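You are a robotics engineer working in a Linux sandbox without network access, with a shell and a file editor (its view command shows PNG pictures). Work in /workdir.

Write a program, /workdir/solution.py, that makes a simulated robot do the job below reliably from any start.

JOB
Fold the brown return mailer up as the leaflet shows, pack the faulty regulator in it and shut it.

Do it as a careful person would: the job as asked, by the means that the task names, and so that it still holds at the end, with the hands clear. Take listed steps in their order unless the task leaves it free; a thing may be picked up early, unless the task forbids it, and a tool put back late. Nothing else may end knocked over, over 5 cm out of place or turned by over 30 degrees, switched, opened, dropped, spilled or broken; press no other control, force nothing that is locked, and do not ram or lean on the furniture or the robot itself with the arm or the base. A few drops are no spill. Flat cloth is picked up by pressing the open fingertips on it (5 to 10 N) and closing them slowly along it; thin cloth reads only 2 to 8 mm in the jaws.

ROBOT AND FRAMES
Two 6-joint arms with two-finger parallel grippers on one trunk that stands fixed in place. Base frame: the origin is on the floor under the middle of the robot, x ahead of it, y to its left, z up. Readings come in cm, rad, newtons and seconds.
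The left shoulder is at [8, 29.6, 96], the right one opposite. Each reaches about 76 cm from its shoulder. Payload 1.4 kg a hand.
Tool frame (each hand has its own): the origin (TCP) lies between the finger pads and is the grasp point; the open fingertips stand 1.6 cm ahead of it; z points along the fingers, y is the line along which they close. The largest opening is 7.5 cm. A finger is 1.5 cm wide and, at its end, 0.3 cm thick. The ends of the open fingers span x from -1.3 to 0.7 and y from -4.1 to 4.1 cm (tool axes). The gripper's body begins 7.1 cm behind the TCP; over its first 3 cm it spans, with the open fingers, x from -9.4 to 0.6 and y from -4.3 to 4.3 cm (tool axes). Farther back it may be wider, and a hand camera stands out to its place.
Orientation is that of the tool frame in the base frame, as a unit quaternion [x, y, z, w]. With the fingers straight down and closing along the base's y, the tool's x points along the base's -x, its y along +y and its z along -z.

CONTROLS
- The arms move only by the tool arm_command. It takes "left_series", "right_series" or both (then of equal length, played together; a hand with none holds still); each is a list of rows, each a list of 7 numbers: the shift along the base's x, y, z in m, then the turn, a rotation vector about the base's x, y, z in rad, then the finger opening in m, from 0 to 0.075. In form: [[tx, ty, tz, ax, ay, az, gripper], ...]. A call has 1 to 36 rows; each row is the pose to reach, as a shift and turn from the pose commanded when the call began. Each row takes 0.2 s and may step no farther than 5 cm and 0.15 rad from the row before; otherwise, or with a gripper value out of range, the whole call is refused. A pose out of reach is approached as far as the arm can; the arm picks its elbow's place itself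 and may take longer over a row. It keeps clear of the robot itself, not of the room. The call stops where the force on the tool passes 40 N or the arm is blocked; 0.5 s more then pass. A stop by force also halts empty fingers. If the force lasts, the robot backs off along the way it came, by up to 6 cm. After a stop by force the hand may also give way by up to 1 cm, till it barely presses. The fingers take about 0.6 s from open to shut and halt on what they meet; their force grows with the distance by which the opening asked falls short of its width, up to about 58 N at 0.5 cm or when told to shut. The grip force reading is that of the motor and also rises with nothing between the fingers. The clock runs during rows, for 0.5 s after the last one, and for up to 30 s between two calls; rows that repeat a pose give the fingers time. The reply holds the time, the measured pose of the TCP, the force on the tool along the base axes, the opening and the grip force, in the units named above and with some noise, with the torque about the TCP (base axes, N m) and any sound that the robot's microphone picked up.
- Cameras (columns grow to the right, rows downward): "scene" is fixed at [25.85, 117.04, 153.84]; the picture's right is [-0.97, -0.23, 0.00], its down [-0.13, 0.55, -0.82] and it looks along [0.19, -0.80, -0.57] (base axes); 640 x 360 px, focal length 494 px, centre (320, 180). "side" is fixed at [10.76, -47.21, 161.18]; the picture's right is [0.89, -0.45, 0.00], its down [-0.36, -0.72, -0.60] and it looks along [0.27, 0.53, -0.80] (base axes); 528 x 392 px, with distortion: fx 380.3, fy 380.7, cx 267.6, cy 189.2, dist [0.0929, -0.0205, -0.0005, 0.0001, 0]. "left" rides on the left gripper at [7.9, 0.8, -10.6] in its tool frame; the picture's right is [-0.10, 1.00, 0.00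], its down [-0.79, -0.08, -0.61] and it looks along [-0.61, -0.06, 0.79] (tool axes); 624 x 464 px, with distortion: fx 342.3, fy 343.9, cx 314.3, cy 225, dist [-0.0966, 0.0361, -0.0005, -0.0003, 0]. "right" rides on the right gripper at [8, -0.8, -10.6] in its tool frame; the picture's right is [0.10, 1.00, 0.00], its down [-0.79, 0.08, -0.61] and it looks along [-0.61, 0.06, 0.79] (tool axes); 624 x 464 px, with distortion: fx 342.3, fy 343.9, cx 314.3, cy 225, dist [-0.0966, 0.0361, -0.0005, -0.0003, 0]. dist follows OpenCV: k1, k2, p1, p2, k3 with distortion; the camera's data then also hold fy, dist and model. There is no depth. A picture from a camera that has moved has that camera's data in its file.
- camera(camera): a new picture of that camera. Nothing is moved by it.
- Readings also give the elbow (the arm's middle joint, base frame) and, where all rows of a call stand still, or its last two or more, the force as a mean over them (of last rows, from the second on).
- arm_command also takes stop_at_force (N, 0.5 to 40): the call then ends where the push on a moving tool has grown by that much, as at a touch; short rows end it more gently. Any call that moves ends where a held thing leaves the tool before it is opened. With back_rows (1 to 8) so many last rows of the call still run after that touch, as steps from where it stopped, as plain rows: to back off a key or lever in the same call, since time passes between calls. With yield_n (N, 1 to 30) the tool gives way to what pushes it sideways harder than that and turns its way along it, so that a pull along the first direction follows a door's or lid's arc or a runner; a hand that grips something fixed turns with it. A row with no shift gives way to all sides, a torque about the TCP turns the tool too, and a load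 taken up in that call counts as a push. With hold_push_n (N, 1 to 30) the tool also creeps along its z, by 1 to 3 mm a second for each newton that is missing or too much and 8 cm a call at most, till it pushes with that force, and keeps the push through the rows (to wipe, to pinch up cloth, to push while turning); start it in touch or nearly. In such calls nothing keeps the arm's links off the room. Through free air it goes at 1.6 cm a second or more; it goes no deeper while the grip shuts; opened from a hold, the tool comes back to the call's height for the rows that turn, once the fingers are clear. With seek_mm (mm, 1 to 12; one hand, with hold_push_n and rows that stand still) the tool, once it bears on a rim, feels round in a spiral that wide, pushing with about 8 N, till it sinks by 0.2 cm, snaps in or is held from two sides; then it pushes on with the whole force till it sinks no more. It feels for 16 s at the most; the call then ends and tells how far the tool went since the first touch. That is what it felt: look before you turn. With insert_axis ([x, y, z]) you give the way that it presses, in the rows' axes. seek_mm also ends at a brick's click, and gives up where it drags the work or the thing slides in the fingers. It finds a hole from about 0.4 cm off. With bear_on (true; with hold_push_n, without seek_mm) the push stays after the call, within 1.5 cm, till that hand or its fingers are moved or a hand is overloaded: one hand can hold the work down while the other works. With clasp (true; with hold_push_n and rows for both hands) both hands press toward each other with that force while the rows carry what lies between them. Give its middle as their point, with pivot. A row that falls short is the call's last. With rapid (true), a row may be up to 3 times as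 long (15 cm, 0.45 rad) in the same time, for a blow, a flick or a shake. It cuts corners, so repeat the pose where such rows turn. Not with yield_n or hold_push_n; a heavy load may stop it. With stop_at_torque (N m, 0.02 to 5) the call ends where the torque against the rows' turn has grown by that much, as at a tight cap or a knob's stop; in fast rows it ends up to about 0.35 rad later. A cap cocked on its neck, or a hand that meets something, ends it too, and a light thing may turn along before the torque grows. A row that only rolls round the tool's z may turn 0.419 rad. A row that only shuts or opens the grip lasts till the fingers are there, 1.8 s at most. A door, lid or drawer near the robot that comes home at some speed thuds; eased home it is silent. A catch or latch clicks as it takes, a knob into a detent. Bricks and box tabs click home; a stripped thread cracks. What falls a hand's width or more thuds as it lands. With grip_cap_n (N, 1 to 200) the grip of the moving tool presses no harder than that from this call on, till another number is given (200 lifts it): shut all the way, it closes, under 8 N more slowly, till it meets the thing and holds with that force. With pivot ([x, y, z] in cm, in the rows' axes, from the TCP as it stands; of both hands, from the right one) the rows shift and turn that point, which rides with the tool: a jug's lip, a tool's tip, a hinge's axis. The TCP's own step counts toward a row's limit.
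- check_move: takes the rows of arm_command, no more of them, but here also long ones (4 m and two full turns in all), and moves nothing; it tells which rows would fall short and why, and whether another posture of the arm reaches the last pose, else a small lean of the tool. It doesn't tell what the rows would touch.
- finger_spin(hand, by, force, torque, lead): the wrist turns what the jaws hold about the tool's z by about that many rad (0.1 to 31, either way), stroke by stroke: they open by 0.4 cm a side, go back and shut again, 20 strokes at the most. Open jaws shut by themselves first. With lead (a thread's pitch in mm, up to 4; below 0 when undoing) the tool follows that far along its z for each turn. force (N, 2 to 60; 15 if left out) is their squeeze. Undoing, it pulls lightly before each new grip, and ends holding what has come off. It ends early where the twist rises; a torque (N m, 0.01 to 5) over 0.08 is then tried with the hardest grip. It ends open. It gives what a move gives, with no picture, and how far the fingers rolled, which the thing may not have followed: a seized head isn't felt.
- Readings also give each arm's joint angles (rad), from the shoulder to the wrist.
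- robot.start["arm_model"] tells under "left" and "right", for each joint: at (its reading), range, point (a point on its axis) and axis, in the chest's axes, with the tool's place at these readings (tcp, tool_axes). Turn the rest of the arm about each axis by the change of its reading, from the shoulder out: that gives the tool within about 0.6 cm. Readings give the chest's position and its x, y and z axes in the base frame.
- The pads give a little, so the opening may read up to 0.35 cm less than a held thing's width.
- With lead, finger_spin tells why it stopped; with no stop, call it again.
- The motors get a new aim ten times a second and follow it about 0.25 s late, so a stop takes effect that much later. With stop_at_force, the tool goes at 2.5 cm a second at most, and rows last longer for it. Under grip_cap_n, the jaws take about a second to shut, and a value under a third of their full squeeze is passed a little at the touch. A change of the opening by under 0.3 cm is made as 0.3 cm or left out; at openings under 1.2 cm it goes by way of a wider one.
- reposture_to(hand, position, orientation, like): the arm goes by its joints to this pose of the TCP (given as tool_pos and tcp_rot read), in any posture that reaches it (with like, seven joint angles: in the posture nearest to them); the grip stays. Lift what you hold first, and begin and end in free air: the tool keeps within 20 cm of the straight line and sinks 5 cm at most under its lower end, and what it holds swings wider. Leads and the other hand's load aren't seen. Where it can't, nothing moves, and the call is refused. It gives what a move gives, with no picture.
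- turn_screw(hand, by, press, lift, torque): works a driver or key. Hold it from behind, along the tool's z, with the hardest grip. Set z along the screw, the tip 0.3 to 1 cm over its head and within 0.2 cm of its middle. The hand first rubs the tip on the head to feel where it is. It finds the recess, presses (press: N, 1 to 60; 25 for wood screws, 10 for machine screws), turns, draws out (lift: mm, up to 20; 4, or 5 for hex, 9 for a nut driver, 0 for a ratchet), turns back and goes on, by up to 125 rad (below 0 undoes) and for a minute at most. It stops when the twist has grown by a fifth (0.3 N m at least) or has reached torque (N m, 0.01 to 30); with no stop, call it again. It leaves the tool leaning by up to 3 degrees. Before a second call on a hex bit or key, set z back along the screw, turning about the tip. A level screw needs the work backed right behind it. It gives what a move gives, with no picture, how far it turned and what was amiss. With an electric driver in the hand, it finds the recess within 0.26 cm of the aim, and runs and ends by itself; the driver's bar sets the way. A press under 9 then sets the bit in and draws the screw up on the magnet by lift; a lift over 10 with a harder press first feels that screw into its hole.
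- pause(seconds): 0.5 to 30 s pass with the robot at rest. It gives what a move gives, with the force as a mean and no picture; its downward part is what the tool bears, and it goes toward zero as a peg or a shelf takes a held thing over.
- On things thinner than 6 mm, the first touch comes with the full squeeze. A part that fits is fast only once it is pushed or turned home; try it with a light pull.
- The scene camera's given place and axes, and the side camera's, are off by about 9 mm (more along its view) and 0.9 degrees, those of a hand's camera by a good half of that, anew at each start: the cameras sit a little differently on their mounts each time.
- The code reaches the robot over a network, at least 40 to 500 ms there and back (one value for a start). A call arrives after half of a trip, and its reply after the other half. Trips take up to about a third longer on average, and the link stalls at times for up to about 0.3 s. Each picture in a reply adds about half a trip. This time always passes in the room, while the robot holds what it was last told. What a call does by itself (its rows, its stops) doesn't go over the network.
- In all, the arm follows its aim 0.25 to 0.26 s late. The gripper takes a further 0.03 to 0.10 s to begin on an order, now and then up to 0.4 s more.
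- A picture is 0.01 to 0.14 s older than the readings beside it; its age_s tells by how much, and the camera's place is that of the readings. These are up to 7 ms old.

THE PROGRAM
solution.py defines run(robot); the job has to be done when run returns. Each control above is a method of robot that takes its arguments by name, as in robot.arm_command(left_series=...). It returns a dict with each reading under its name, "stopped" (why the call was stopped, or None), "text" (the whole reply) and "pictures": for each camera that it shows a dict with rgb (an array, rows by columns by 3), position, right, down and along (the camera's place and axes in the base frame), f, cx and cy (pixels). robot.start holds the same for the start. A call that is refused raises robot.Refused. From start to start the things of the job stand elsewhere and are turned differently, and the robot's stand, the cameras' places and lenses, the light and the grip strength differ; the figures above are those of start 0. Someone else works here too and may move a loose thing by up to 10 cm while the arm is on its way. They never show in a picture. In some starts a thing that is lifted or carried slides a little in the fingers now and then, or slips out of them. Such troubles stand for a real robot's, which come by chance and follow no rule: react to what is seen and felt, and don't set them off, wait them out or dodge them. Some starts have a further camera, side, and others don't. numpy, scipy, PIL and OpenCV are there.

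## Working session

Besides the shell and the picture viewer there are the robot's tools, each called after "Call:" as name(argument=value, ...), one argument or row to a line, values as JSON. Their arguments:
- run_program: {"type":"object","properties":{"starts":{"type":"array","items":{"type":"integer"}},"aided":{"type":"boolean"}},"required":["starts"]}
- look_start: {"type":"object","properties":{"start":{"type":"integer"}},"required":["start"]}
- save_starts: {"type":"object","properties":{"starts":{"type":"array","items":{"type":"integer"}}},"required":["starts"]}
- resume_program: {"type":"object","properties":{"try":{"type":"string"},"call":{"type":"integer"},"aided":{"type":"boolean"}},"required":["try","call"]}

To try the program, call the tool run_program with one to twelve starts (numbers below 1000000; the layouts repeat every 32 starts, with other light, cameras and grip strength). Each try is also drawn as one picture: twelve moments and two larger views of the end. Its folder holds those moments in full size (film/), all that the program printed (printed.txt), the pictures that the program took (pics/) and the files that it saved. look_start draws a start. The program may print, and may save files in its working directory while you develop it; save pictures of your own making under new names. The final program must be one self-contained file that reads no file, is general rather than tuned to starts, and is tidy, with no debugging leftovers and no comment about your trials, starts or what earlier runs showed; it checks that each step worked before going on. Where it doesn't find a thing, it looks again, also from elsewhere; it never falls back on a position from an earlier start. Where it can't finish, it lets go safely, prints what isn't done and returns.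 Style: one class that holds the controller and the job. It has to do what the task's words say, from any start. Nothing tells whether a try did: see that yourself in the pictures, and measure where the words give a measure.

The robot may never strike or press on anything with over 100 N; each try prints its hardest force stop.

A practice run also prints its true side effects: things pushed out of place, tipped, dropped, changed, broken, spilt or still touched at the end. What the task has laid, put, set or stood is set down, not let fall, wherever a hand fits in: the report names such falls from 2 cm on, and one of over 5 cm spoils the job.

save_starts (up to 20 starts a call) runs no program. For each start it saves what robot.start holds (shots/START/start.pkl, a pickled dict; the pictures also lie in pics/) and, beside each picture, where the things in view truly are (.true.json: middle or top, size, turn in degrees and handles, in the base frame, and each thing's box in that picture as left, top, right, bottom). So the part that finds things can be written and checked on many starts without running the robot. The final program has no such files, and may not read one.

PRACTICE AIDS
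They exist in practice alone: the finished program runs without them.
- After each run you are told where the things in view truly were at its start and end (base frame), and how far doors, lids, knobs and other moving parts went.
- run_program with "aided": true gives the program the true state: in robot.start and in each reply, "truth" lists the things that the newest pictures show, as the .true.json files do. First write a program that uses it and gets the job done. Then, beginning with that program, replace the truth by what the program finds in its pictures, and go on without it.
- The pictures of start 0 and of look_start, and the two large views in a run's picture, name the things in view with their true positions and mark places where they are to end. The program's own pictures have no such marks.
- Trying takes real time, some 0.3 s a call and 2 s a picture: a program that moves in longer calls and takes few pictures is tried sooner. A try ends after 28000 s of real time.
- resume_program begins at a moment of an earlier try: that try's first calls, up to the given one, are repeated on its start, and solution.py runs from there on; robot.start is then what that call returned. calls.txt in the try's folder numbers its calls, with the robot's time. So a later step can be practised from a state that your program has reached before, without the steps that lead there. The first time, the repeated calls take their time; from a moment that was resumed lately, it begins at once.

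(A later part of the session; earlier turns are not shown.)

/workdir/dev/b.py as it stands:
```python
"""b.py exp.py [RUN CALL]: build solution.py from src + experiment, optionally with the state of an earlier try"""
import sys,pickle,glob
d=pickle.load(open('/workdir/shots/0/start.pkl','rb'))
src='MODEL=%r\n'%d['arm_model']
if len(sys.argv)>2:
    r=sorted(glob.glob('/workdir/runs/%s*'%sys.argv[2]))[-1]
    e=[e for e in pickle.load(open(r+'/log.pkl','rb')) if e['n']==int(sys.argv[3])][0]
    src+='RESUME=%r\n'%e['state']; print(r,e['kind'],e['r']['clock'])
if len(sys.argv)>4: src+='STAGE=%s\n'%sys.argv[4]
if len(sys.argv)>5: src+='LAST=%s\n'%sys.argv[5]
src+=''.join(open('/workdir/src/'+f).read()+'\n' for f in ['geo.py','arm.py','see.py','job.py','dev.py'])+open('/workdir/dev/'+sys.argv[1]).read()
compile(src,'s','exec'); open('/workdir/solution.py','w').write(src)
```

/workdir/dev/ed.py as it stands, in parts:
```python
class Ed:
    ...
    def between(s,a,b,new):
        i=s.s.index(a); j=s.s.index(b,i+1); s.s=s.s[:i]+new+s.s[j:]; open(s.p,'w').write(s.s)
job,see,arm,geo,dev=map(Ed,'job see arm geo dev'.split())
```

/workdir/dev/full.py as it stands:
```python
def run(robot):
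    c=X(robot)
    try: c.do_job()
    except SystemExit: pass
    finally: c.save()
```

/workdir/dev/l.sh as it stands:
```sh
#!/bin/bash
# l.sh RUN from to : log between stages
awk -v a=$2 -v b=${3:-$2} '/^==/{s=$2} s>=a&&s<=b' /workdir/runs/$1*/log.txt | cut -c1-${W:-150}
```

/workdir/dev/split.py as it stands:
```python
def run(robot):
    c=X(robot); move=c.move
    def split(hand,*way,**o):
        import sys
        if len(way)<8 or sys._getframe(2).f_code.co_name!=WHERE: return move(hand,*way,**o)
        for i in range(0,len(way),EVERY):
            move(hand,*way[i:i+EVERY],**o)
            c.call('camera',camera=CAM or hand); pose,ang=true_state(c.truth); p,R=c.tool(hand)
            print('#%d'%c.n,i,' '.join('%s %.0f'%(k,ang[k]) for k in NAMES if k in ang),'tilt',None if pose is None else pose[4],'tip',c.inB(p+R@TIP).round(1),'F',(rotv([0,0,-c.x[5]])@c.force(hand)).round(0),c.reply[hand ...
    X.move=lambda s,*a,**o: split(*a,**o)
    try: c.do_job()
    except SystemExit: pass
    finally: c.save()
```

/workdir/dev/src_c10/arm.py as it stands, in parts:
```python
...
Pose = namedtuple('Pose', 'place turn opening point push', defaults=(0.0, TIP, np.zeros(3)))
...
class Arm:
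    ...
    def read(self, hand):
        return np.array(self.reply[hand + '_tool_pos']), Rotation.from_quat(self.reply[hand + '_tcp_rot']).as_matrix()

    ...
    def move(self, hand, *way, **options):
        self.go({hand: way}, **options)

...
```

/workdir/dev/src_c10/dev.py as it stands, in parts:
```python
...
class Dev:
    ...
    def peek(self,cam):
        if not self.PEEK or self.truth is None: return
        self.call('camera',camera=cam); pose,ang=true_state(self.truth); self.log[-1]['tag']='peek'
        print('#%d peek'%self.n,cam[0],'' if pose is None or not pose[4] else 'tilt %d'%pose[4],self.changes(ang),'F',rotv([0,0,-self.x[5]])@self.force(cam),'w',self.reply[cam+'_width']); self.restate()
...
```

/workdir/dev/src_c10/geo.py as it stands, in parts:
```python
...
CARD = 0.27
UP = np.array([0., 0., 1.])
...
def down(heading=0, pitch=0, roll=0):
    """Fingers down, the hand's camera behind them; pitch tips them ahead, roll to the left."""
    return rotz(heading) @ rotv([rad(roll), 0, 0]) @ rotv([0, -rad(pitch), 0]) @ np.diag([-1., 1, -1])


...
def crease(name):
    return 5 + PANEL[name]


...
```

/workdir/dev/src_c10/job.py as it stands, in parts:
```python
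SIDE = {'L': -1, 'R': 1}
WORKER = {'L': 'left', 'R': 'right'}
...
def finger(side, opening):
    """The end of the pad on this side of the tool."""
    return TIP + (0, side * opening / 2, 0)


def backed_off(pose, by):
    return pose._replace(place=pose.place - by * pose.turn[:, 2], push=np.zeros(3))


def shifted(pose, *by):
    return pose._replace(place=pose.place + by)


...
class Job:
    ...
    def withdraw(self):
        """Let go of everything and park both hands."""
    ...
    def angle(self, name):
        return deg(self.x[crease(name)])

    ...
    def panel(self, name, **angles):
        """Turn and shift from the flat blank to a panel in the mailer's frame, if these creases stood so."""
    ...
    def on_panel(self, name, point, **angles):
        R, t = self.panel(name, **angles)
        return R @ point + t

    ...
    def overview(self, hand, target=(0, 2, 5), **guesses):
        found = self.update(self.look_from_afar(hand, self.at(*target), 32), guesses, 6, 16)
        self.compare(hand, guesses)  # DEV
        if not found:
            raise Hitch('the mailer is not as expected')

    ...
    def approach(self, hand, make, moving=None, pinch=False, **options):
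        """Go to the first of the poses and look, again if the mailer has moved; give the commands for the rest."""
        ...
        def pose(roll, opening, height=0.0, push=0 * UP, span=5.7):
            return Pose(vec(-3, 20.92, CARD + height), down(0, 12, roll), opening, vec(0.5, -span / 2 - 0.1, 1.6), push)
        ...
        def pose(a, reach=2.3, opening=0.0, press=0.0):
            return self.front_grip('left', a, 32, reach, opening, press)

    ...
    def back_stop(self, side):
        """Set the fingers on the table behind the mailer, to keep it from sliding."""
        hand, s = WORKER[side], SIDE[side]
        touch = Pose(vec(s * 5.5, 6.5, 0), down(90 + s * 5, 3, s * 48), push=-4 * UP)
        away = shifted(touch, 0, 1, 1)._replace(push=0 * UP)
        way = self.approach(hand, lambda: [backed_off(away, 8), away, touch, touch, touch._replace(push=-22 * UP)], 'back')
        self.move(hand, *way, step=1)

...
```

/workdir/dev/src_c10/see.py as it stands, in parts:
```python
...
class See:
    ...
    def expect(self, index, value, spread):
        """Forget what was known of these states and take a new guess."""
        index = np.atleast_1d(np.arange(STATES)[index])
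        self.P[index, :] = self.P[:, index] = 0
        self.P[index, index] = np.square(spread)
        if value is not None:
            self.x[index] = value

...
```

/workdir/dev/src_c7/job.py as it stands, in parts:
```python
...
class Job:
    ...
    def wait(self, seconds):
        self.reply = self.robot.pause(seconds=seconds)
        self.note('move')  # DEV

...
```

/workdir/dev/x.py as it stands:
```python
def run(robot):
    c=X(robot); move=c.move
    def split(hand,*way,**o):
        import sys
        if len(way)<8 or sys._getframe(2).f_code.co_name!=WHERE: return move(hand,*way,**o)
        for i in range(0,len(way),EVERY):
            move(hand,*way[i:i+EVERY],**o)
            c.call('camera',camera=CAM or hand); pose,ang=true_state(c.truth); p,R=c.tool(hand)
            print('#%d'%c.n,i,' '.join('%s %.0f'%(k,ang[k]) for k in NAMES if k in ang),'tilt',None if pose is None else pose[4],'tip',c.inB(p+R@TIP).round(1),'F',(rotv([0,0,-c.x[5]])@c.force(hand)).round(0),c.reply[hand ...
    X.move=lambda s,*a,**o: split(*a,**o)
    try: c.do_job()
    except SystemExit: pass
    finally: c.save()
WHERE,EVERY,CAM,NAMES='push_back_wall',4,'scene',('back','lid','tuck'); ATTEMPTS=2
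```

```bash
cd /workdir && cat src/geo.py
```

```text
import re
from collections import namedtuple

import numpy as np
import cv2
from scipy.sparse.csgraph import dijkstra
from scipy.spatial.transform import Rotation

HANDS = ('left', 'right')
TABLE = 74.0
CARD = 0.27
UP = np.array([0., 0., 1.])
rad, deg = np.radians, np.degrees


def other_hand(hand):
    return HANDS[1 - HANDS.index(hand)]


def vec(*v):
    return np.array(v, float)


def unit(v):
    v = np.asarray(v, float)
    return v / np.linalg.norm(v, axis=-1, keepdims=True)


def rotv(v):
    return cv2.Rodrigues(np.asarray(v, float))[0]


def logr(R):
    return Rotation.from_matrix(R).as_rotvec()


def rotz(degrees):
    return rotv([0, 0, rad(degrees)])


def wrap(degrees):
    return (degrees + 180) % 360 - 180


def down(heading=0, pitch=0, roll=0):
    """Fingers down, the hand's camera behind them; pitch tips them ahead, roll to the left."""
    return rotz(heading) @ rotv([rad(roll), 0, 0]) @ rotv([0, -rad(pitch), 0]) @ np.diag([-1., 1, -1])


def build_panels():
    """The blank's panels: name, parent, a point of the crease, the way from it, corners.

    A corner's third number is 1 where the side that begins there is a cut edge.
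    """
    panels = [('floor', None, (0, 0), (1, 0), [(-9.33, -5.65, 0), (9.33, -5.65, 0), (9.33, 5.65, 0), (-9.33, 5.65, 0)]),
              ('front', 'floor', (0, -5.645), (0, -1),
               [(-9, -5.645, 0), (-9, -10.95, 1), (-1.1, -10.95, 0), (1.1, -10.95, 1), (9, -10.95, 0), (9, -5.645, 0)]),
              ('back', 'floor', (0, 5.645), (0, 1), [(-9, 5.645, 0), (9, 5.645, 0), (9, 10.965, 0), (-9, 10.965, 0)]),
              ('lid', 'back', (0, 10.965), (0, 1), [(-8.2, 10.965, 0), (8.2, 10.965, 0), (8.2, 21.92, 0), (-8.2, 21.92, 0)]),
              ('tuck', 'lid', (0, 21.92), (0, 1),
               [(-7.9, 21.92, 0), (7.9, 21.92, 1), (7.9, 24.7, 1), (7.4, 26.1, 1), (6, 26.6, 1), (-6, 26.6, 1),
                (-7.4, 26.1, 1), (-7.9, 24.7, 1)])]
    for side, s in (('L', -1), ('R', 1)):
        half = [('outer', 'floor', 9.327, [(9.327, -5.7, 1), (14.63, -5.7, 0), (14.63, 5.7, 1), (9.327, 5.7, 0)]),
                ('top', 'outer' + side, 14.63, [(14.63, -5.35, 1), (15.305, -5.35, 0), (15.305, 5.35, 1), (14.63, 5.35, 0)]),
                ('inner', 'top' + side, 15.305, [(15.305, -5.35, 1), (20.5, -5.25, 1), (20.5, 5.25, 1), (15.305, 5.35, 0)]),
                ('wing', 'lid', 8.2, [(8.2, 11.1, 0), (8.5, 11.1, 1), (10, 12.1, 1), (11.5, 13.7, 1), (12.6, 15.6, 1),
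                                      (12.6, 19.7, 1), (8.2, 21.33, 0)])]
        for wall, t in (('front', -1), ('back', 1)):
            ear = [(9, 5.9, 1), (13.8, 5.9, 0), (14.1, 6.2, 1), (14.1, 9.3, 1), (11.7, 10.7, 1), (9, 10.7, 0)]
            half.append((wall + 'ear', wall, 9.0, [(x, t * y, c) for x, y, c in ear]))
        panels += [(name + side, parent, (s * at, 0), (s, 0), [(s * x, y, c) for x, y, c in corners])
                   for name, parent, at, corners in half]
    return panels


PANELS = build_panels()
PANEL = {p[0]: i for i, p in enumerate(PANELS)}
PARENT = [PANEL.get(p[1]) for p in PANELS]
PIVOT = np.array([(*p[2], 0) for p in PANELS], float)
AXIS = np.cross([(*p[3], 0) for p in PANELS], UP)
CORNERS = [np.array(p[4], float) for p in PANELS]


def sides_of(corners):
    """Start, end, outward normal and kind of each side of a convex polygon."""
    a = np.c_[corners[:, :2], np.zeros(len(corners))]
    b = np.roll(a, -1, 0)
    n = unit(np.cross(b - a, UP))
    return a, b, n * np.sign(((a - a.mean(0)) * n).sum(1))[:, None], corners[:, 2]


def build_slabs():
    """Each panel as the planes (normals, offsets) that bound it."""
    slabs = []
    for corners in CORNERS:
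        a, _, n, _ = sides_of(corners)
        slabs.append((np.vstack([n, UP, -UP]), np.r_[(a * n).sum(1), CARD / 2, CARD / 2]))
    return slabs


def build_rim(step=0.4):
    """Points along the cut edges and the creases: panel, place on the flat blank, outward normal, whether on a crease."""
    rim = []
    for i, corners in enumerate(CORNERS[1:], 1):
        for a, b, n, cut in zip(*sides_of(corners)):
            fold = np.abs(np.cross([a - PIVOT[i], b - PIVOT[i]], AXIS[i])).max() < 0.01
            count = int(np.linalg.norm(b - a) / step) * int(cut or fold)
            for t in (np.arange(count) + .5) / max(count, 1):
                p = a + t * (b - a) + 0.1 * fold * n
                if not (abs(p[0]) > 20.4 and 1.8 < abs(p[1]) < 4.1):
                    rim.append((i, p, n, fold))
    return [np.array(column) for column in zip(*rim)]


def build_chain():
    """chain[i, j]: crease j carries panel i."""
    chain = np.eye(len(PANELS))
    for i in range(1, len(PANELS)):
        chain[i] += chain[PARENT[i]]
    return chain[:, 1:]


SLABS, CHAIN = build_slabs(), build_chain()
RIM_PANEL, RIM_POINT, RIM_NORMAL, RIM_FOLD = build_rim()

# The estimate: the floor's place and turn, the creases, and for each arm its joints' offsets,
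# their play in the present posture and the seat of its camera.
POSE, CREASES, STAND = slice(0, 6), slice(6, 22), [0, 1, 5]
OFFSET = {'left': slice(22, 28), 'right': slice(40, 46)}
PLAY = {'left': slice(28, 34), 'right': slice(46, 52)}
MOUNT = {'left': slice(34, 40), 'right': slice(52, 58)}
STATES = 58


def crease(name):
    return 5 + PANEL[name]


def panel_frames(x):
    """Turn and shift of every panel from the flat blank to the base frame."""
    Rs, ts = [rotv([x[3], x[4], 0]) @ rotv([0, 0, x[5]])], [x[:3]]
    for i in range(1, len(PANELS)):
        R, up = rotv(AXIS[i] * x[5 + i]), PARENT[i]
        Rs.append(Rs[up] @ R)
        ts.append(Rs[up] @ (PIVOT[i] - R @ PIVOT[i]) + ts[up])
    return np.array(Rs), np.array(ts)


def carry(frames, panel, points, shift=True):
    return np.einsum('nij,nj->ni', frames[0][panel], points) + (frames[1][panel] if shift else 0)


def cast(frames, origin, rays):
    """For each ray and panel, the multiple of the ray at which it enters that panel."""
    hits = np.full((len(rays), len(PANELS)), np.inf)
    for i, (normals, offsets) in enumerate(SLABS):
        normals = normals @ frames[0][i].T
        along = rays @ normals.T
        at = (offsets - normals @ (origin - frames[1][i])) / np.where(np.abs(along) < 1e-9, 1e-9, along)
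        enter = np.where(along < 0, at, 0).max(1)
        hit = enter < np.where(along < 0, np.inf, at).min(1)
        hits[hit, i] = enter[hit]
    return hits


def distance_to_panels(frames, points, moving=None):
    """A lower bound of each point's distance from the nearest panel that the moving crease doesn't carry."""
    nearest = np.full(points.shape[:-1], np.inf)
    for (normals, offsets), R, t, creases in zip(SLABS, *frames, CHAIN):
        if moving == 'floor' or moving and creases[PANEL[moving] - 1]:
            continue
        beyond = np.maximum((points - t) @ (R @ normals.T) - offsets, 0)
        nearest = np.minimum(nearest, np.hypot(beyond[..., :-2].max(-1), beyond[..., -2:].max(-1)))
    return nearest


def project(pic, view, points):
    R, t = view
    local = (points - t) @ R
    z = np.maximum(local[..., 2], 1e-2)
    x, y = local[..., 0] / z, local[..., 1] / z
    if 'dist' in pic:
        k1, k2, p1, p2 = pic['dist'][:4]
        r2 = np.minimum(x * x + y * y, 2)
        f = 1 + k1 * r2 + k2 * r2 * r2
        xy = np.clip(x * y, -2, 2)
        x, y = x * f + 2 * p1 * xy + p2 * r2, y * f + 2 * p2 * xy + p1 * r2
    return np.stack([pic['f'] * x + pic['cx'], pic.get('fy', pic['f']) * y + pic['cy']], -1)


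def rays_of(pic, view, pixels):
    K = np.array([[pic['f'], 0, pic['cx']], [0, pic.get('fy', pic['f']), pic['cy']], [0, 0, 1]])
    flat = cv2.undistortPoints(np.asarray(pixels, float).reshape(-1, 1, 2), K, np.asarray(pic.get('dist', np.zeros(5)), float))
    return np.c_[flat[:, 0], np.ones(len(flat))] @ view[0].T


def given_view(pic):
    return Rotation.from_matrix(np.array([pic['right'], pic['down'], pic['along']]).T).as_matrix(), np.array(pic['position'], float)



def build_inland():
    """The flat blank as a map, four cells to the centimetre, of the distance from its outline."""
    chart = np.zeros((256, 256), np.uint8)
    for corners in CORNERS:
        cv2.fillConvexPoly(chart, np.round(corners[:, :2] * 4 + 128).astype(np.int32), 1)
    return cv2.distanceTransform(cv2.morphologyEx(chart, cv2.MORPH_CLOSE, np.ones((3, 3), np.uint8)), cv2.DIST_L2, 5) / 4


INLAND = build_inland()


def inland(points):
    cells = np.clip(np.round(points * 4).astype(int) + 128, 0, 255)
    return INLAND[cells[..., 1], cells[..., 0]]


def stood(stands, points):
    """Flat points as they lie for each stand (x, y, turn)."""
    place = (points @ (1, 1j)) * np.exp(1j * stands[..., 2, None]) + (stands[..., :2] @ (1, 1j))[..., None]
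    return np.stack([place.real, place.imag], -1)
```

```bash
cd /workdir && for r in 065_start21 066_start1 066_start10 066_start3 066_start5 067_start0 067_start4 067_start6 067_start8 067_start9 073_start11 073_start12 073_start13 073_start14 073_start15 073_start16; do echo $r; bash dev/l.sh $r 20 20 | grep -E "^#[0-9]+ (l|peek)" | head -4 | cut -c1-110; bash dev/l.sh $r 15 15 | tail -1 | cut -c1-110; done
```

```text
065_start21
#241 r (42.5 10.8 -84) err(-0.1 0.6 0.0) wingR 34 | lid=1 wingR=32 265/14 89%195 s10 
066_start1
#266 r (42.3 12.0 -89) err(0.8 0.0 -0.7) wingR 33 | lid=1 wingR=32 247/14 90%224 s3 
066_start10
#266 r (42.3 12.0 -89) err(0.8 0.0 -0.7) wingR 33 | lid=1 wingR=32 247/14 90%224 s3 
066_start3
#282 r (41.9 11.2 -85) err(-0.2 1.1 1.1) wingR 33 | lid=0 wingR=31 247/11 86%178 s11 
066_start5
#296 r (42.2 10.7 -85) err(0.7 0.3 -0.3) wingR 33 | lid=1 wingR=30 245/15 89%181 s9 
067_start0
#295 r (41.7 11.8 -85) err(-0.9 1.4 1.6) wingR 33 | lid=1 wingR=32 231/21 85%211 s6 
067_start4
#238 r (42.8 10.6 -87) err(0.6 -1.1 -2.4) wingR 33 | lid=2 wingR=31 208/19 82%178 s6 
067_start6
#281 r (44.3 11.2 -82) err(-0.3 1.3 2.7) wingR 33 | lid=1 wingR=35 253/17 90%199 s13 
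067_start8
#262 r (48.7 11.3 -90) err(0.6 -1.1 -2.1) wingR 34 | lid=-1 wingR=33 299/11 90%222 s2 
067_start9
#314 r (42.4 11.0 -86) err(-0.2 0.2 -0.2) wingR 33 | lid=2 wingR=33 280/9 93%227 s11 
073_start11
#339 l (41.6 11.7 -84) err(0.4 -0.4 -1.0)  |  202/1 90%55 s1 
#341 peek l  lid 64 tuck 104 F [ 1.87 -0.39  3.2 ] w 3.51
#343 peek l  lid 71 F [-0.98 -1.71  8.6 ] w 4.07
#346 peek l  lid 91 tuck 88 F [-0.29  0.13 13.9 ] w 5.05
#295 r (41.7 11.8 -85) err(0.6 -0.3 -1.2)  | lid=2 tuck=68 300/16 87%206 s4 f0.37
073_start12
#325 l (41.4 11.8 -85) err(-0.9 0.4 0.7)  |  233/1 92%64 s3 
#327 peek l  lid 64 tuck 110 F [1.01 0.11 3.  ] w 3.55
#329 peek l  lid 70 tuck 105 F [-1.12 -2.31  7.4 ] w 3.82
#332 peek l  lid 91 tuck 88 F [-1.4  -2.08 13.4 ] w 4.99
#281 r (41.1 11.7 -85) err(-1.0 0.3 0.1)  | lid=3 tuck=67 373/18 92%227 s6 f0.60
073_start13
#294 l (41.7 11.1 -85) err(-0.0 -0.1 -0.8)  |  113/1 92%58 s2 
#296 peek l  lid 64 tuck 103 F [-0.83 -1.53  5.5 ] w 3.53
#298 peek l  lid 70 F [ 0.94 -1.89  7.2 ] w 4.06
#301 peek l  lid 91 tuck 88 F [-0.9  -1.13 14.4 ] w 5.0
#250 r (41.5 11.2 -85) err(-0.1 0.1 -0.4)  | lid=1 tuck=68 420/13 91%219 s7 f0.61
073_start14
#315 l (41.9 11.8 -85) err(0.9 -0.6 -1.1)  |  273/2 92%68 s3 
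#317 peek l  lid 64 tuck 98 F [1.39 0.99 3.  ] w 3.54
#319 peek l  lid 74 tuck 87 F [-2.79 -2.18  3.9 ] w 4.17
#322 peek l  lid 87 tuck 32 F [-0.16 -1.89 21.7 ] w 4.96
#271 r (41.9 11.6 -86) err(1.1 -0.6 -1.4)  | lid=1 tuck=66 435/13 77%216 s7 f0.40
073_start15
#429 l (41.2 17.1 -84) err(-0.1 0.5 1.3)  |  212/6 93%53 s2 
#431 peek l  back 91 lid 64 tuck 103 F [0.53 0.24 3.9 ] w 3.5
#433 peek l  lid 71 F [-3.34 -4.66 12.5 ] w 4.09
#436 peek l  lid 91 tuck 88 F [ 0.65  1.34 12.3 ] w 5.07
#385 r (41.2 17.3 -83) err(0.3 0.7 0.4)  | lid=1 tuck=68 305/9 85%155 s6 f0.43
073_start16
#372 l (42.1 12.3 -87) err(0.6 -0.6 -1.9)  |  219/4 92%61 s2 
#374 peek l  lid 62 tuck 108 F [-0.64 -0.76  5.  ] w 3.51
#376 peek l  lid 70 tuck 104 F [-0.05 -0.9   3.8 ] w 3.86
#379 peek l  lid 91 tuck 88 F [ 0.35 -0.92 12.2 ] w 5.04
#328 r (42.1 12.4 -86) err(0.8 -0.6 -1.7)  | lid=2 tuck=71 384/25 95%225 s4 f0.37
```

```bash
cd /workdir && cat > dev/e.py <<'EOF'
exec(open('/workdir/dev/ed.py').read())
job.between("        def pose(lid, tuck, lean, slack=0.0, above=0.0):","        self.wait(10)\n        self.peek(hand)  # DEV\n        self.expect(crease('lid')",'''        def pose(lid, tuck, slack=0.0, force=0.0):
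            turn = down(90 + s * 90, 20, -s * np.clip(lid + tuck / 2 - 86, 0, 38))
            R, t = self.panel('lid', lid=lid)
            front, closing = self.on_panel('tuck', (x, 25.1, -CARD / 2), lid=lid, tuck=tuck), -s * turn[:, 1]
            opening = min(((R @ (x, 21.92, -CARD / 2) + t - front) @ R[:, 2]) / (closing @ R[:, 2]) + slack, 7.5)
            return Pose(front, turn, opening, finger(s, opening), -force * UP)

        def on_lid(a, lean, force):
            return Pose(self.on_panel('lid', (x, 19.6, -CARD / 2), lid=a), down(90 + s * 90, 20, -s * lean), 5.0, finger(-s, 5.0), -force * UP)

        def poses():
            lid, tuck, guided = min(self.angle('lid'), 55), self.angle('tuck'), 123 + 2 * self.attempt
            way = [shifted(pose(lid, tuck, 1.5), 0, 0, 4), pose(lid, tuck, 1.5)]
            way += [pose(np.interp(k, [0, 3, 16], [lid, 0.9 * lid + 5.7, 57]), np.interp(k, [0, 3, 8, 13, 16], [tuck, 92, 102, 113, guided]),
                         np.interp(k, [0, 3, 6], [1.5, 0.8, 0])) for k in range(1, 17)]
            way += [pose(*step) for step in ((61, guided), (65, guided), (69, guided - 2, 0, 1), (72, 112, 0, 2))]
            if self.angle('lid') > 66:
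                way = [shifted(on_lid(self.angle('lid'), 20, 0), 0, 0, 5)]
            return way + [on_lid(*step) for step in ((75, 20, 2), (78, 14, 4), (82, 8, 5), (86, 3, 6), (90, 0, 8), (91, 0, 12))]
        self.withdraw()
        if self.attempt:
            self.overview(hand, lid=self.angle('lid'), tuck=55)
        self.back_stop('R' if side == 'L' else 'L')
        way = self.approach(hand, poses, 'lid')
        self.move(hand, *way[:-8], step=1.5); self.peek(hand); self.move(hand, *way[-8:-6], step=1.5); self.peek(hand); way = way[-6:]  # DEV
        self.move(hand, *way, step=1.5)
''')
EOF
cat dev/ed.py; python3 dev/e.py && sed -n '/def shut_lid/,$p' src/job.py | tail -22 && python3 dev/b.py full.py 073_start14 306 20
```

```text
class Ed:
    def __init__(s,f): s.p='/workdir/src/'+f+'.py'; s.s=open(s.p).read()
    def __call__(s,a,b):
        assert s.s.count(a)==1,(s.s.count(a),a); s.s=s.s.replace(a,b); open(s.p,'w').write(s.s)
    def between(s,a,b,new):
        i=s.s.index(a); j=s.s.index(b,i+1); s.s=s.s[:i]+new+s.s[j:]; open(s.p,'w').write(s.s)
job,see,arm,geo,dev=map(Ed,'job see arm geo dev'.split())
            way += [pose(np.interp(k, [0, 3, 16], [lid, 0.9 * lid + 5.7, 57]), np.interp(k, [0, 3, 8, 13, 16], [tuck, 92, 102, 113, guided]),
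                         np.interp(k, [0, 3, 6], [1.5, 0.8, 0])) for k in range(1, 17)]
            way += [pose(*step) for step in ((61, guided), (65, guided), (69, guided - 2, 0, 1), (72, 112, 0, 2))]
            if self.angle('lid') > 66:
                way = [shifted(on_lid(self.angle('lid'), 20, 0), 0, 0, 5)]
            return way + [on_lid(*step) for step in ((75, 20, 2), (78, 14, 4), (82, 8, 5), (86, 3, 6), (90, 0, 8), (91, 0, 12))]
        self.withdraw()
        if self.attempt:
            self.overview(hand, lid=self.angle('lid'), tuck=55)
        self.back_stop('R' if side == 'L' else 'L')
        way = self.approach(hand, poses, 'lid')
        self.move(hand, *way[:-8], step=1.5); self.peek(hand); self.move(hand, *way[-8:-6], step=1.5); self.peek(hand); way = way[-6:]  # DEV
        self.move(hand, *way, step=1.5)
        self.wait(10)
        self.peek(hand)  # DEV
        self.expect(crease('lid'), rad(90), rad(3))
        self.expect(crease('tuck'), rad(90), rad(1))
        for each in (hand, other_hand(hand)):
            self.lift_off(each)
        self.park(other_hand(hand))
        self.wait(10)
        self.overview(hand, lid=90)
/workdir/runs/073_start14 pic 803.5
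```

```bash
cd /workdir && cat > dev/e.py <<'EOF'
exec(open('/workdir/dev/ed.py').read())
job("        if self.attempt:\n            self.overview(hand, lid=self.angle('lid'), tuck=55)","        if self.attempt or self.angle('lid') > 20:\n            self.overview(hand, lid=self.angle('lid'), tuck=55)")
EOF
python3 dev/e.py && python3 dev/b.py full.py 073_start14 306 20
```

```text
/workdir/runs/073_start14 pic 803.5
```

Call:
resume_program(
  try="073_start14",
  call=306,
  aided=true,
)

```text
start 14: the program ran to its end; ended at 873 s after 23 calls; force stops 0; side effects: none; picture: runs/074_start14/film.png
truly, at the start (base frame, cm): brown return mailer middle [37.8, 19.0, 74.1], turned -108.0 degrees; faulty regulator middle [43.5, -23.0, 76.0], turned 97.0 degrees; brown return mailer inside top [38.1, 18.8, 74.3], turned -108.0 degrees; brown return mailer left front ear middle [33.5, 32.4, 74.1], turned to -0.0 degrees (shut 90.0, open 0.0); brown return mailer front wall middle [29.9, 21.5, 74.1], turned to 0.0 degrees (shut 90.0, open 0.0); brown return mailer left outer wall middle [41.4, 30.4, 74.1], turned to -0.0 degrees (shut 90.0, open 0.0); brown return mailer left wall top middle [42.3, 33.2, 74.1], turned to 0.0 degrees (shut 90.0, open 0.0); brown return mailer left inner wall middle [43.2, 36.0, 74.1], turned to 0.0 degrees (shut 90.0, open 0.0); brown return mailer right inner wall middle [32.3, 1.9, 74.1], turned to 0.0 degrees (shut 90.0, open 0.0); brown return mailer left back ear middle [49.0, 27.4, 74.1], turned to 0.0 degrees (shut 90.0, open 0.0); brown return mailer back wall middle [45.7, 16.4, 74.1], turned to -0.0 degrees (shut 90.0, open 0.0); brown return mailer right wall top middle [33.2, 4.7, 74.1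], turned to 0.0 degrees (shut 90.0, open 0.0); brown return mailer right front ear middle [26.5, 10.5, 74.1], turned to -0.0 degrees (shut 90.0, open 0.0); brown return mailer right outer wall middle [34.1, 7.5, 74.1], turned to -0.0 degrees (shut 90.0, open 0.0); brown return mailer right back ear middle [42.1, 5.6, 74.1], turned to 0.0 degrees (shut 90.0, open 0.0); brown return mailer left lid wing middle [56.6, 23.6, 74.1], turned to 0.0 degrees (shut 90.0, open 0.0)
truly, at the end (base frame, cm): brown return mailer middle [41.1, 12.4, 74.1], turned -85.0 degrees; faulty regulator middle [41.3, 12.3, 75.9], turned 94.0 degrees; brown return mailer inside top [41.5, 12.5, 74.3], turned -85.0 degrees; regulator tray middle [43.5, -23.4, 74.7], turned 97.0 degrees; brown return mailer left wall top middle [40.3, 21.4, 79.5], turned to 89.7 degrees (shut 90.0, open 0.0); brown return mailer left front ear middle [37.1, 21.1, 76.7], turned to 89.5 degrees (shut 90.0, open 0.0); brown return mailer left outer wall middle [40.3, 21.8, 76.8], turned to 89.5 degrees (shut 90.0, open 0.0); brown return mailer left inner wall middle [40.3, 21.0, 76.9], turned to 89.5 degrees (shut 90.0, open 0.0); brown return mailer left lid wing middle [40.4, 20.5, 77.3], turned to 92.6 degrees (shut 90.0, open 0.0); brown return mailer left back ear middle [43.4, 21.7, 76.6], turned to 89.5 degrees (shut 90.0, open 0.0); brown return mailer lid middle [41.1, 12.4, 79.2], turned to 91.1 degrees (shut 90.0, open 0.0); brown return mailer front wall middle [35.4, 11.9, 76.8], turned to 89.1 degrees (shut 90.0, open 0.0); brown return mailer tuck flap middle [35.7, 12.0, 76.7], turned to 88.5 degrees (shut 90.0, open 0.0); brown return mailer back wall middle [46.7, 12.9, 76.8], turned to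 91.3 degrees (shut 90.0, open 0.0)
truly, parts that move: brown return mailer left front ear turns from 90 (shut) to 0 (open) degrees: -0 at the start, -0 to 162.3 on the way, 89.5 at the end; brown return mailer front wall turns from 90 (shut) to 0 (open) degrees: 0 at the start, 0 to 91.2 on the way, 89.1 at the end; brown return mailer left outer wall turns from 90 (shut) to 0 (open) degrees: -0 at the start, -0 to 90.5 on the way, 89.5 at the end; brown return mailer left wall top turns from 90 (shut) to 0 (open) degrees: 0 at the start, 0 to 98.1 on the way, 89.7 at the end; brown return mailer left inner wall turns from 90 (shut) to 0 (open) degrees: 0 at the start, 0 to 111.7 on the way, 89.5 at the end; brown return mailer right inner wall turns from 90 (shut) to 0 (open) degrees: 0 at the start, 0 to 104.7 on the way, 86.9 at the end; brown return mailer left back ear turns from 90 (shut) to 0 (open) degrees: 0 at the start, -57.6 to 148.7 on the way, 89.5 at the end; brown return mailer back wall turns from 90 (shut) to 0 (open) degrees: -0 at the start, -0.1 to 154.3 on the way, 91.3 at the end
20 329 The regulator is packed and the mailer is shut.
```

```bash
cd /workdir && bash dev/l.sh 074_start14 20 20; python3 dev/b.py full.py 073_start14 328 20
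```

```text
== 20 folding the crease "lid" 306
#309 r (42.0 11.9 -85) err(1.0 -0.5 -1.1) wingL 93 | front=90 842/34 83%236 s13 
#312 r (41.8 11.8 -85) err(0.8 -0.6 -1.1)  |  444/3 98%117 s11 
#315 l (41.9 11.9 -85) err(0.9 -0.5 -1.1)  |  278/1 89%68 s2 
#317 peek l  lid 66 tuck 112 F [ 0.08 -1.41  3.7 ] w 3.16
#319 peek l  lid 71 tuck 102 F [ 0.9  -0.07  3.8 ] w 3.84
#322 peek l  lid 91 tuck 88 F [-0.08 -1.   14.2 ] w 4.98
#328 l (41.9 11.8 -86) err(0.8 -0.6 -0.8)  | lid=89 464/3 89%272 s5 f0.77
The regulator is packed and the mailer is shut.
/workdir/runs/073_start14 pic 869.9
```

Call:
resume_program(
  try="073_start14",
  call=328,
  aided=true,
)

```text
start 14: the program ran to its end; ended at 1118 s after 85 calls; force stops 0; side effects: none; picture: runs/075_start14/film.png
truly, at the start (base frame, cm): brown return mailer middle [37.8, 19.0, 74.1], turned -108.0 degrees; faulty regulator middle [43.5, -23.0, 76.0], turned 97.0 degrees; brown return mailer inside top [38.1, 18.8, 74.3], turned -108.0 degrees; brown return mailer left front ear middle [33.5, 32.4, 74.1], turned to -0.0 degrees (shut 90.0, open 0.0); brown return mailer front wall middle [29.9, 21.5, 74.1], turned to 0.0 degrees (shut 90.0, open 0.0); brown return mailer left outer wall middle [41.4, 30.4, 74.1], turned to -0.0 degrees (shut 90.0, open 0.0); brown return mailer left wall top middle [42.3, 33.2, 74.1], turned to 0.0 degrees (shut 90.0, open 0.0); brown return mailer left inner wall middle [43.2, 36.0, 74.1], turned to 0.0 degrees (shut 90.0, open 0.0); brown return mailer right inner wall middle [32.3, 1.9, 74.1], turned to 0.0 degrees (shut 90.0, open 0.0); brown return mailer left back ear middle [49.0, 27.4, 74.1], turned to 0.0 degrees (shut 90.0, open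 0.0); brown return mailer back wall middle [45.7, 16.4, 74.1], turned to -0.0 degrees (shut 90.0, open 0.0); brown return mailer right wall top middle [33.2, 4.7, 74.1], turned to 0.0 degrees (shut 90.0, open 0.0); brown return mailer right front ear middle [26.5, 10.5, 74.1], turned to -0.0 degrees (shut 90.0, open 0.0); brown return mailer right outer wall middle [34.1, 7.5, 74.1], turned to -0.0 degrees (shut 90.0, open 0.0); brown return mailer right back ear middle [42.1, 5.6, 74.1], turned to 0.0 degrees (shut 90.0, open 0.0); brown return mailer left lid wing middle [56.6, 23.6, 74.1], turned to 0.0 degrees (shut 90.0, open 0.0)
truly, at the end (base frame, cm): brown return mailer middle [43.1, 12.8, 74.1], turned -84.0 degrees; faulty regulator middle [43.2, 12.8, 75.9], turned 96.0 degrees; regulator tray middle [43.5, -23.4, 74.7], turned 97.0 degrees; brown return mailer left lid wing middle [42.1, 20.9, 81.1], turned to 92.4 degrees (shut 90.0, open 0.0); brown return mailer left wall top middle [42.2, 21.8, 79.5], turned to 89.3 degrees (shut 90.0, open 0.0); brown return mailer left outer wall middle [42.1, 22.1, 76.8], turned to 89.5 degrees (shut 90.0, open 0.0); brown return mailer left inner wall middle [42.2, 21.4, 76.9], turned to 89.9 degrees (shut 90.0, open 0.0); brown return mailer tuck flap middle [37.5, 12.2, 85.3], turned to 47.1 degrees (shut 90.0, open 0.0); brown return mailer lid middle [44.2, 12.9, 82.6], turned to 53.6 degrees (shut 90.0, open 0.0); brown return mailer front wall middle [37.6, 12.2, 76.8], turned to 90.8 degrees (shut 90.0, open 0.0); brown return mailer back wall middle [48.7, 13.4, 76.8], turned to 91.1 degrees (shut 90.0, open 0.0)
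truly, parts that move: brown return mailer left front ear turns from 90 (shut) to 0 (open) degrees: -0 at the start, -0 to -0 on the way, -0 at the end; brown return mailer front wall turns from 90 (shut) to 0 (open) degrees: 0 at the start, 0 to 91.5 on the way, 90.8 at the end; brown return mailer left outer wall turns from 90 (shut) to 0 (open) degrees: -0 at the start, -0 to 89.5 on the way, 89.5 at the end; brown return mailer left wall top turns from 90 (shut) to 0 (open) degrees: 0 at the start, 0 to 89.8 on the way, 89.3 at the end; brown return mailer left inner wall turns from 90 (shut) to 0 (open) degrees: 0 at the start, 0 to 89.9 on the way, 89.9 at the end; brown return mailer right inner wall turns from 90 (shut) to 0 (open) degrees: 0 at the start, 0 to 87.1 on the way, 87.1 at the end; brown return mailer left back ear turns from 90 (shut) to 0 (open) degrees: 0 at the start, 0 to 89.5 on the way, 89.5 at the end; brown return mailer back wall turns from 90 (shut) to 0 (open) degrees: -0 at the start, -0 to 91.5 on the way, 91.1 at the end
20 413 Not done: folding the crease "lid", and all that comes after it.
```

```bash
cd /workdir && bash dev/l.sh 075_start14 20 20
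```

```text
== 20 folding the crease "lid" 328
#331 l (42.1 12.2 -85) err(0.7 -0.2 -1.1)  | lid=55 tuck=56 514/3 98%231 s4 f0.62
#333 r (42.4 12.0 -85) err(1.0 -0.4 -1.2)  |  420/2 96%57 s9 
#336 l (42.2 11.8 -85) err(0.8 -0.6 -1.0)  |  695/4 96%59 s5 
#338 peek l  lid 73 tuck 84 F [ 0.81 -1.17  3.  ] w 3.21
#340 peek l  lid 77 tuck 81 F [ 0.58 -0.25  2.9 ] w 3.79
#343 peek l  lid 87 tuck 28 F [-1.08 -2.12 23.4 ] w 4.98
#349 l (42.3 12.0 -84) err(0.3 -0.5 -1.3) lid 54 tuck 47 | lid=53 tuck!(47)=90 496/29 62%284 s5 f0.57
   not yet folding the crease "lid" [53]
#352 l (42.6 12.2 -84) err(0.6 -0.3 -1.3)  | lid=56 tuck=52 523/6 98%187 s2 f0.64
#354 r (42.8 12.2 -84) err(0.8 -0.3 -1.0)  | wingL!(92)=86 447/5 97%82 s6 
#357 l (42.6 12.0 -84) err(0.6 -0.5 -1.0)  |  680/4 97%60 s5 
#359 peek l  lid 74 tuck 85 F [-1.81 -3.83  3.9 ] w 3.28
#361 peek l  lid 79 tuck 78 F [1.89 0.81 0.2 ] w 3.79
#364 peek l  lid 87 tuck 32 F [-0.74 -1.33 19.2 ] w 4.98
#370 l (42.2 12.2 -84) err(-0.2 -0.5 -1.6) lid 54 tuck 47 | lid!(54)=71 tuck!(47)=85 wingL!(92)=86 488/33 68%252 s26 f0.55
   not yet folding the crease "lid" [71]
#373 l (42.7 12.2 -83) err(0.3 -0.5 -1.4)  | lid=57 tuck=53 502/5 96%218 s8 f0.47
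#375 r (43.1 12.3 -83) err(0.7 -0.4 -1.2)  |  401/11 96%54 s7 
#378 l (42.8 12.0 -83) err(0.4 -0.7 -1.3)  |  656/6 94%65 s5 
#380 peek l  lid 74 tuck 88 F [-0.85 -4.63  5.6 ] w 2.96
#382 peek l  lid 77 tuck 81 F [-1.83 -0.99  2.8 ] w 3.67
#385 peek l  lid 87 tuck 39 F [-1.65 -2.02 11.9 ] w 4.98
#391 l (43.0 12.4 -84) err(0.3 -0.3 -0.9) lid 54 tuck 47 | lid=58 tuck!(47)=90 499/20 64%334 s5 f0.67
   not yet folding the crease "lid" [58]
#394 l (43.0 12.5 -85) err(0.3 -0.2 -1.0)  | lid=59 tuck=53 514/3 96%221 s3 f0.77
#396 r (43.4 12.3 -84) err(0.7 -0.4 -0.9)  |  420/15 88%60 s8 
#399 l (43.1 12.1 -85) err(0.4 -0.6 -1.0)  |  652/3 94%64 s6 
#401 peek l  lid 72 tuck 90 F [-0.23 -3.49  3.9 ] w 2.87
#403 peek l  lid 76 tuck 78 F [-1.55 -2.56  1.4 ] w 3.66
#406 peek l  lid 87 tuck 42 F [-0.88 -0.82  9.8 ] w 5.03
#412 l (43.6 12.4 -85) err(0.5 -0.4 -1.3) lid 54 tuck 47 | lid=57 tuck!(47)=90 495/18 64%351 s9 f0.54
   not yet folding the crease "lid" [57]
Not done: folding the crease "lid", and all that comes after it.
```

```bash
cd /workdir && (cat dev/split.py; echo "WHERE,EVERY,CAM,NAMES='shut_lid',2,'left',('lid','tuck')") > dev/x.py; sed -i 's/^    c=X(robot); move=c.move$/    c=X(robot); move=c.move; globals()["ATTEMPTS"]=1/' dev/x.py; python3 dev/b.py x.py 073_start14 328 20 20
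```

```text
/workdir/runs/073_start14 pic 869.9
```

Call:
resume_program(
  try="073_start14",
  call=328,
  aided=true,
)

```text
start 14: the program ran to its end; ended at 942 s after 41 calls; force stops 0; side effects: none; picture: runs/076_start14/film.png
truly, at the start (base frame, cm): brown return mailer middle [37.8, 19.0, 74.1], turned -108.0 degrees; faulty regulator middle [43.5, -23.0, 76.0], turned 97.0 degrees; brown return mailer inside top [38.1, 18.8, 74.3], turned -108.0 degrees; brown return mailer left front ear middle [33.5, 32.4, 74.1], turned to -0.0 degrees (shut 90.0, open 0.0); brown return mailer front wall middle [29.9, 21.5, 74.1], turned to 0.0 degrees (shut 90.0, open 0.0); brown return mailer left outer wall middle [41.4, 30.4, 74.1], turned to -0.0 degrees (shut 90.0, open 0.0); brown return mailer left wall top middle [42.3, 33.2, 74.1], turned to 0.0 degrees (shut 90.0, open 0.0); brown return mailer left inner wall middle [43.2, 36.0, 74.1], turned to 0.0 degrees (shut 90.0, open 0.0); brown return mailer right inner wall middle [32.3, 1.9, 74.1], turned to 0.0 degrees (shut 90.0, open 0.0); brown return mailer left back ear middle [49.0, 27.4, 74.1], turned to 0.0 degrees (shut 90.0, open 0.0); brown return mailer back wall middle [45.7, 16.4, 74.1], turned to -0.0 degrees (shut 90.0, open 0.0); brown return mailer right wall top middle [33.2, 4.7, 74.1], turned to 0.0 degrees (shut 90.0, open 0.0); brown return mailer right front ear middle [26.5, 10.5, 74.1], turned to -0.0 degrees (shut 90.0, open 0.0); brown return mailer right outer wall middle [34.1, 7.5, 74.1], turned to -0.0 degrees (shut 90.0, open 0.0); brown return mailer right back ear middle [42.1, 5.6, 74.1], turned to 0.0 degrees (shut 90.0, open 0.0);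 brown return mailer left lid wing middle [56.6, 23.6, 74.1], turned to 0.0 degrees (shut 90.0, open 0.0)
truly, at the end (base frame, cm): brown return mailer middle [42.0, 12.5, 74.1], turned -83.0 degrees; regulator tray middle [43.5, -23.4, 74.7], turned 97.0 degrees; brown return mailer left lid wing middle [40.8, 20.5, 81.1], turned to 92.5 degrees (shut 90.0, open 0.0); brown return mailer left wall top middle [40.9, 21.4, 79.5], turned to 89.7 degrees (shut 90.0, open 0.0); brown return mailer left outer wall middle [40.8, 21.7, 76.8], turned to 89.5 degrees (shut 90.0, open 0.0); brown return mailer left inner wall middle [40.9, 21.0, 76.9], turned to 89.6 degrees (shut 90.0, open 0.0); brown return mailer tuck flap middle [36.3, 11.8, 85.3], turned to 47.4 degrees (shut 90.0, open 0.0); brown return mailer lid middle [43.0, 12.6, 82.6], turned to 53.6 degrees (shut 90.0, open 0.0); brown return mailer front wall middle [36.4, 11.8, 76.8], turned to 90.8 degrees (shut 90.0, open 0.0); brown return mailer back wall middle [47.5, 13.1, 76.8], turned to 91.2 degrees (shut 90.0, open 0.0)
truly, parts that move: brown return mailer left front ear turns from 90 (shut) to 0 (open) degrees: -0 at the start, -0 to -0 on the way, -0 at the end; brown return mailer front wall turns from 90 (shut) to 0 (open) degrees: 0 at the start, 0 to 91.5 on the way, 90.8 at the end; brown return mailer left outer wall turns from 90 (shut) to 0 (open) degrees: -0 at the start, -0 to 89.5 on the way, 89.5 at the end; brown return mailer left wall top turns from 90 (shut) to 0 (open) degrees: 0 at the start, 0 to 89.7 on the way, 89.7 at the end; brown return mailer left inner wall turns from 90 (shut) to 0 (open) degrees: 0 at the start, 0 to 89.6 on the way, 89.6 at the end; brown return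 mailer right inner wall turns from 90 (shut) to 0 (open) degrees: 0 at the start, 0 to 86.9 on the way, 86.9 at the end; brown return mailer left back ear turns from 90 (shut) to 0 (open) degrees: 0 at the start, 0 to 0 on the way, 0 at the end; brown return mailer back wall turns from 90 (shut) to 0 (open) degrees: -0 at the start, -0 to 91.5 on the way, 91.2 at the end
20 369 Not done: folding the crease "lid", and all that comes after it.
```

```bash
cd /workdir && bash dev/l.sh 076_start14 20 20; cat dev/mont.py
```

```text
== 20 folding the crease "lid" 328
#331 l (42.1 12.2 -85) err(0.7 -0.2 -1.2)  | lid=55 tuck=55 514/5 99%194 s3 f0.62
#333 r (42.4 12.0 -86) err(1.0 -0.4 -1.3)  |  417/5 96%56 s8 
#336 l (42.2 11.8 -85) err(0.8 -0.6 -1.0)  |  693/1 97%60 s4 
#338 0 lid 55 tuck 59 tilt 0.0 tip [ 4.4 -3.4 10.2] F [-1. -1.  2.] 6.48
#340 2 lid 60 tuck 68 tilt 0.0 tip [ 4.5 -3.2  9.4] F [ 3.  3. -0.] 5.19
#342 4 lid 61 tuck 69 tilt 0.0 tip [ 4.5 -3.3  9.3] F [ 3.  4. -1.] 4.59
#344 6 lid 62 tuck 70 tilt 0.0 tip [ 4.5 -3.4  9.2] F [2. 2. 1.] 4.2
#346 8 lid 64 tuck 70 tilt 0.0 tip [ 4.5 -3.4  9. ] F [4. 4. 0.] 3.89
#348 10 lid 65 tuck 72 tilt 0.0 tip [ 4.4 -3.5  8.9] F [1. 1. 1.] 3.89
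#350 12 lid 66 tuck 75 tilt 0.0 tip [ 4.4 -3.4  8.6] F [ 2.  1. -0.] 3.6
#352 14 lid 68 tuck 80 tilt 0.0 tip [ 4.4 -3.4  8.4] F [ 3.  0. -0.] 3.32
#354 16 lid 70 tuck 83 tilt 0.0 tip [ 4.5 -3.4  7.9] F [-0. -1.  4.] 3.32
#356 18 lid 73 tuck 84 tilt 0.0 tip [ 4.4 -3.5  7.4] F [-1. -2.  4.] 3.33
#357 peek l  lid 73 tuck 84 F [-0.8  -2.34  3.6 ] w 3.33
#359 peek l  lid 78 tuck 80 F [-1.44 -1.69  2.1 ] w 3.83
#362 peek l  lid 87 tuck 29 F [-1.04 -2.82 23.  ] w 5.02
#368 l (42.3 12.1 -84) err(0.3 -0.4 -1.4) lid 54 tuck 47 | lid=53 tuck!(47)=90 492/30 63%281 s4 f0.56
   not yet folding the crease "lid" [53]
Not done: folding the crease "lid", and all that comes after it.
import sys,glob,os,pickle
from PIL import Image, ImageDraw
# usage: mont.py run cols width n1 n2 a-b ...   (call numbers of pictures; none = all)
run=sys.argv[1]; cols=int(sys.argv[2]); W=int(sys.argv[3])
d=sorted(glob.glob(f'/workdir/runs/{run}*'))[-1]
L=[e for e in pickle.load(open(d+'/log.pkl','rb')) if e['kind']=='pic']
if len(sys.argv)>4:
    want=[]
    for a in sys.argv[4:]:
        if '-' in a: lo,hi=map(int,a.split('-')); want+=range(lo,hi+1)
        else: want.append(int(a))
    L=[e for e in L if e['n'] in want]
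Hh=int(W*464/624)
im=Image.new('RGB',(W*cols,Hh*((len(L)+cols-1)//cols)))
for i,e in enumerate(L):
    a=Image.fromarray(e['pic']['rgb']); k=min(W/a.width,Hh/a.height); a=a.resize((int(a.width*k),int(a.height*k)),Image.LANCZOS)
    ImageDraw.Draw(a).text((4,4),'%d %s %s'%(e['n'],e['cam'],e['tag']),fill='yellow',stroke_width=1,stroke_fill='black'); im.paste(a,(i%cols*W,i//cols*Hh))
im.save('/workdir/dev/m.png'); print(len(L),im.size)
```

```bash
cd /workdir && cat dev/replay.py dev/base.py; python3 dev/mont.py 073_start14 3 520 317 319 322
```

```text
"""re.py RUN n [guess=..]: replay one look with the tracks it tries"""
exec(open('/workdir/dev/base.py').read())
from PIL import Image
L=load(sys.argv[1]); c=offline(21); n=int(sys.argv[2]); g={a.split('=')[0]:float(a.split('=')[1]) for a in sys.argv[3:]}
i=[k for k,e in enumerate(L) if e['n']==n][0]; e=L[i]; c.__dict__.update(pickle.loads(L[i-1]['state'])); c.reply=e['r']
pic=c.develop(e['cam'],e['pic']); out=[]
def draw(x):
    view=c.view(pic,x)[0]; im=pic['rgb'].copy(); _,_,px,_,kind=c.edge_model(pic,view,panel_frames(x),x)
    for p in px: cv2.circle(im,tuple(np.round(p).astype(int).tolist()),1,(0,0,255),-1)
    out.append(im)
draw(c.x); fit=c.fit
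def f(*a,**k):
    x,I=fit(*a,**k); draw(x); ed=c.edges_found(pic,x,2)
    builtins.print('fit',x[STAND]*(1,1,57.3),'from',a[1][STAND]*(1,1,57.3),c.overlap(pic,x),'%.2f'%(ed>.3).mean(),len(ed),{k:round(deg(x[crease(k)])) for k in g}); return x,I
c.fit=f
builtins.print(c.update(pic,g),true_state(e['truth']))
out=out[:4]
while len(out)%2: out.append(out[0]*0)
Image.fromarray(np.vstack([np.hstack(out[i:i+2]) for i in range(0,len(out),2)])).save('/workdir/dev/m.png')
import pickle,sys,glob
_d=pickle.load(open('/workdir/shots/0/start.pkl','rb')); MODEL=_d['arm_model']
for _f in ['geo.py','arm.py','see.py','job.py','dev.py']: exec(open('/workdir/src/'+_f).read())
class Fake:
    def __init__(s,d): s.start=d
def offline(start=0): return X(Fake(pickle.load(open('/workdir/shots/%d/start.pkl'%start,'rb'))))
def load(run): return pickle.load(open(sorted(glob.glob('/workdir/runs/%s*'%run))[-1]+'/log.pkl','rb'))
3 (1560, 386)
```

View /workdir/dev/m.png

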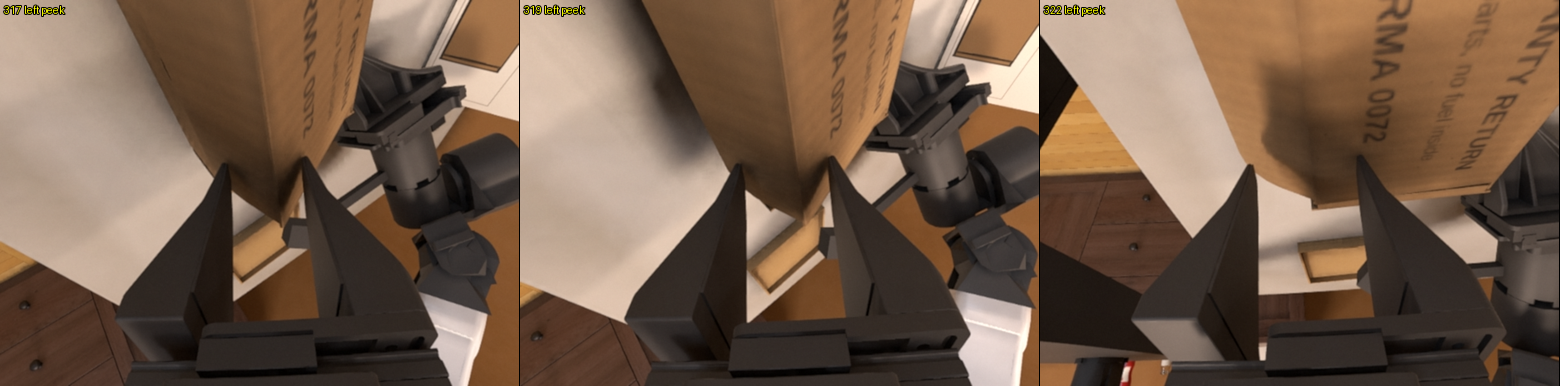

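```bash
cd /workdir && cat > dev/e.py <<'EOF'
exec(open('/workdir/dev/ed.py').read())
job("123 + 2 * self.attempt","126 + 2 * self.attempt")
job('''    def shut_lid(self, side='L', x=4.5):''','''    def curl_tuck(self, side):
        """Under a lid that hangs half shut, push the tuck in by its edge, which doesn't draw the lid down."""
        hand, s = WORKER[side], SIDE[side]

        def pose(a, ahead=0.0):
            edge = self.on_panel('tuck', (3, 26.6, 0), lid=self.angle('lid') - 3, tuck=a)
            return Pose(edge - (0, 0.3 + ahead, np.interp(a, [80, 125], [1, 0.3])), down(90 + s * 90, 20, -s * np.interp(a, [80, 125], [0, 30])))

        def poses():
            begin, end = pose(self.angle('tuck'), 1.5), pose(70, 1)
            return [backed_off(begin, 5), begin, *map(pose, np.linspace(self.angle('tuck'), 134, 12)), pose(100), end, backed_off(end, 5)]
        way = self.approach(hand, poses, 'lid')
        self.move(hand, *way[:-3], step=1.5)
        self.wait(10)
        self.peek(hand)  # DEV
        self.move(hand, *way[-3:], step=1.5)
        self.overview(hand, lid=self.angle('lid'), tuck=74)

    def shut_lid(self, side='L', x=4.5):''')
job('''        self.back_stop('R' if side == 'L' else 'L')
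''','''        self.back_stop('R' if side == 'L' else 'L')
        if 35 < self.angle('lid') <= 66:
            self.curl_tuck(side)
''')
EOF
python3 dev/e.py && python3 dev/b.py x.py 073_start14 328 20 20
```

```text
/workdir/runs/073_start14 pic 869.9
```

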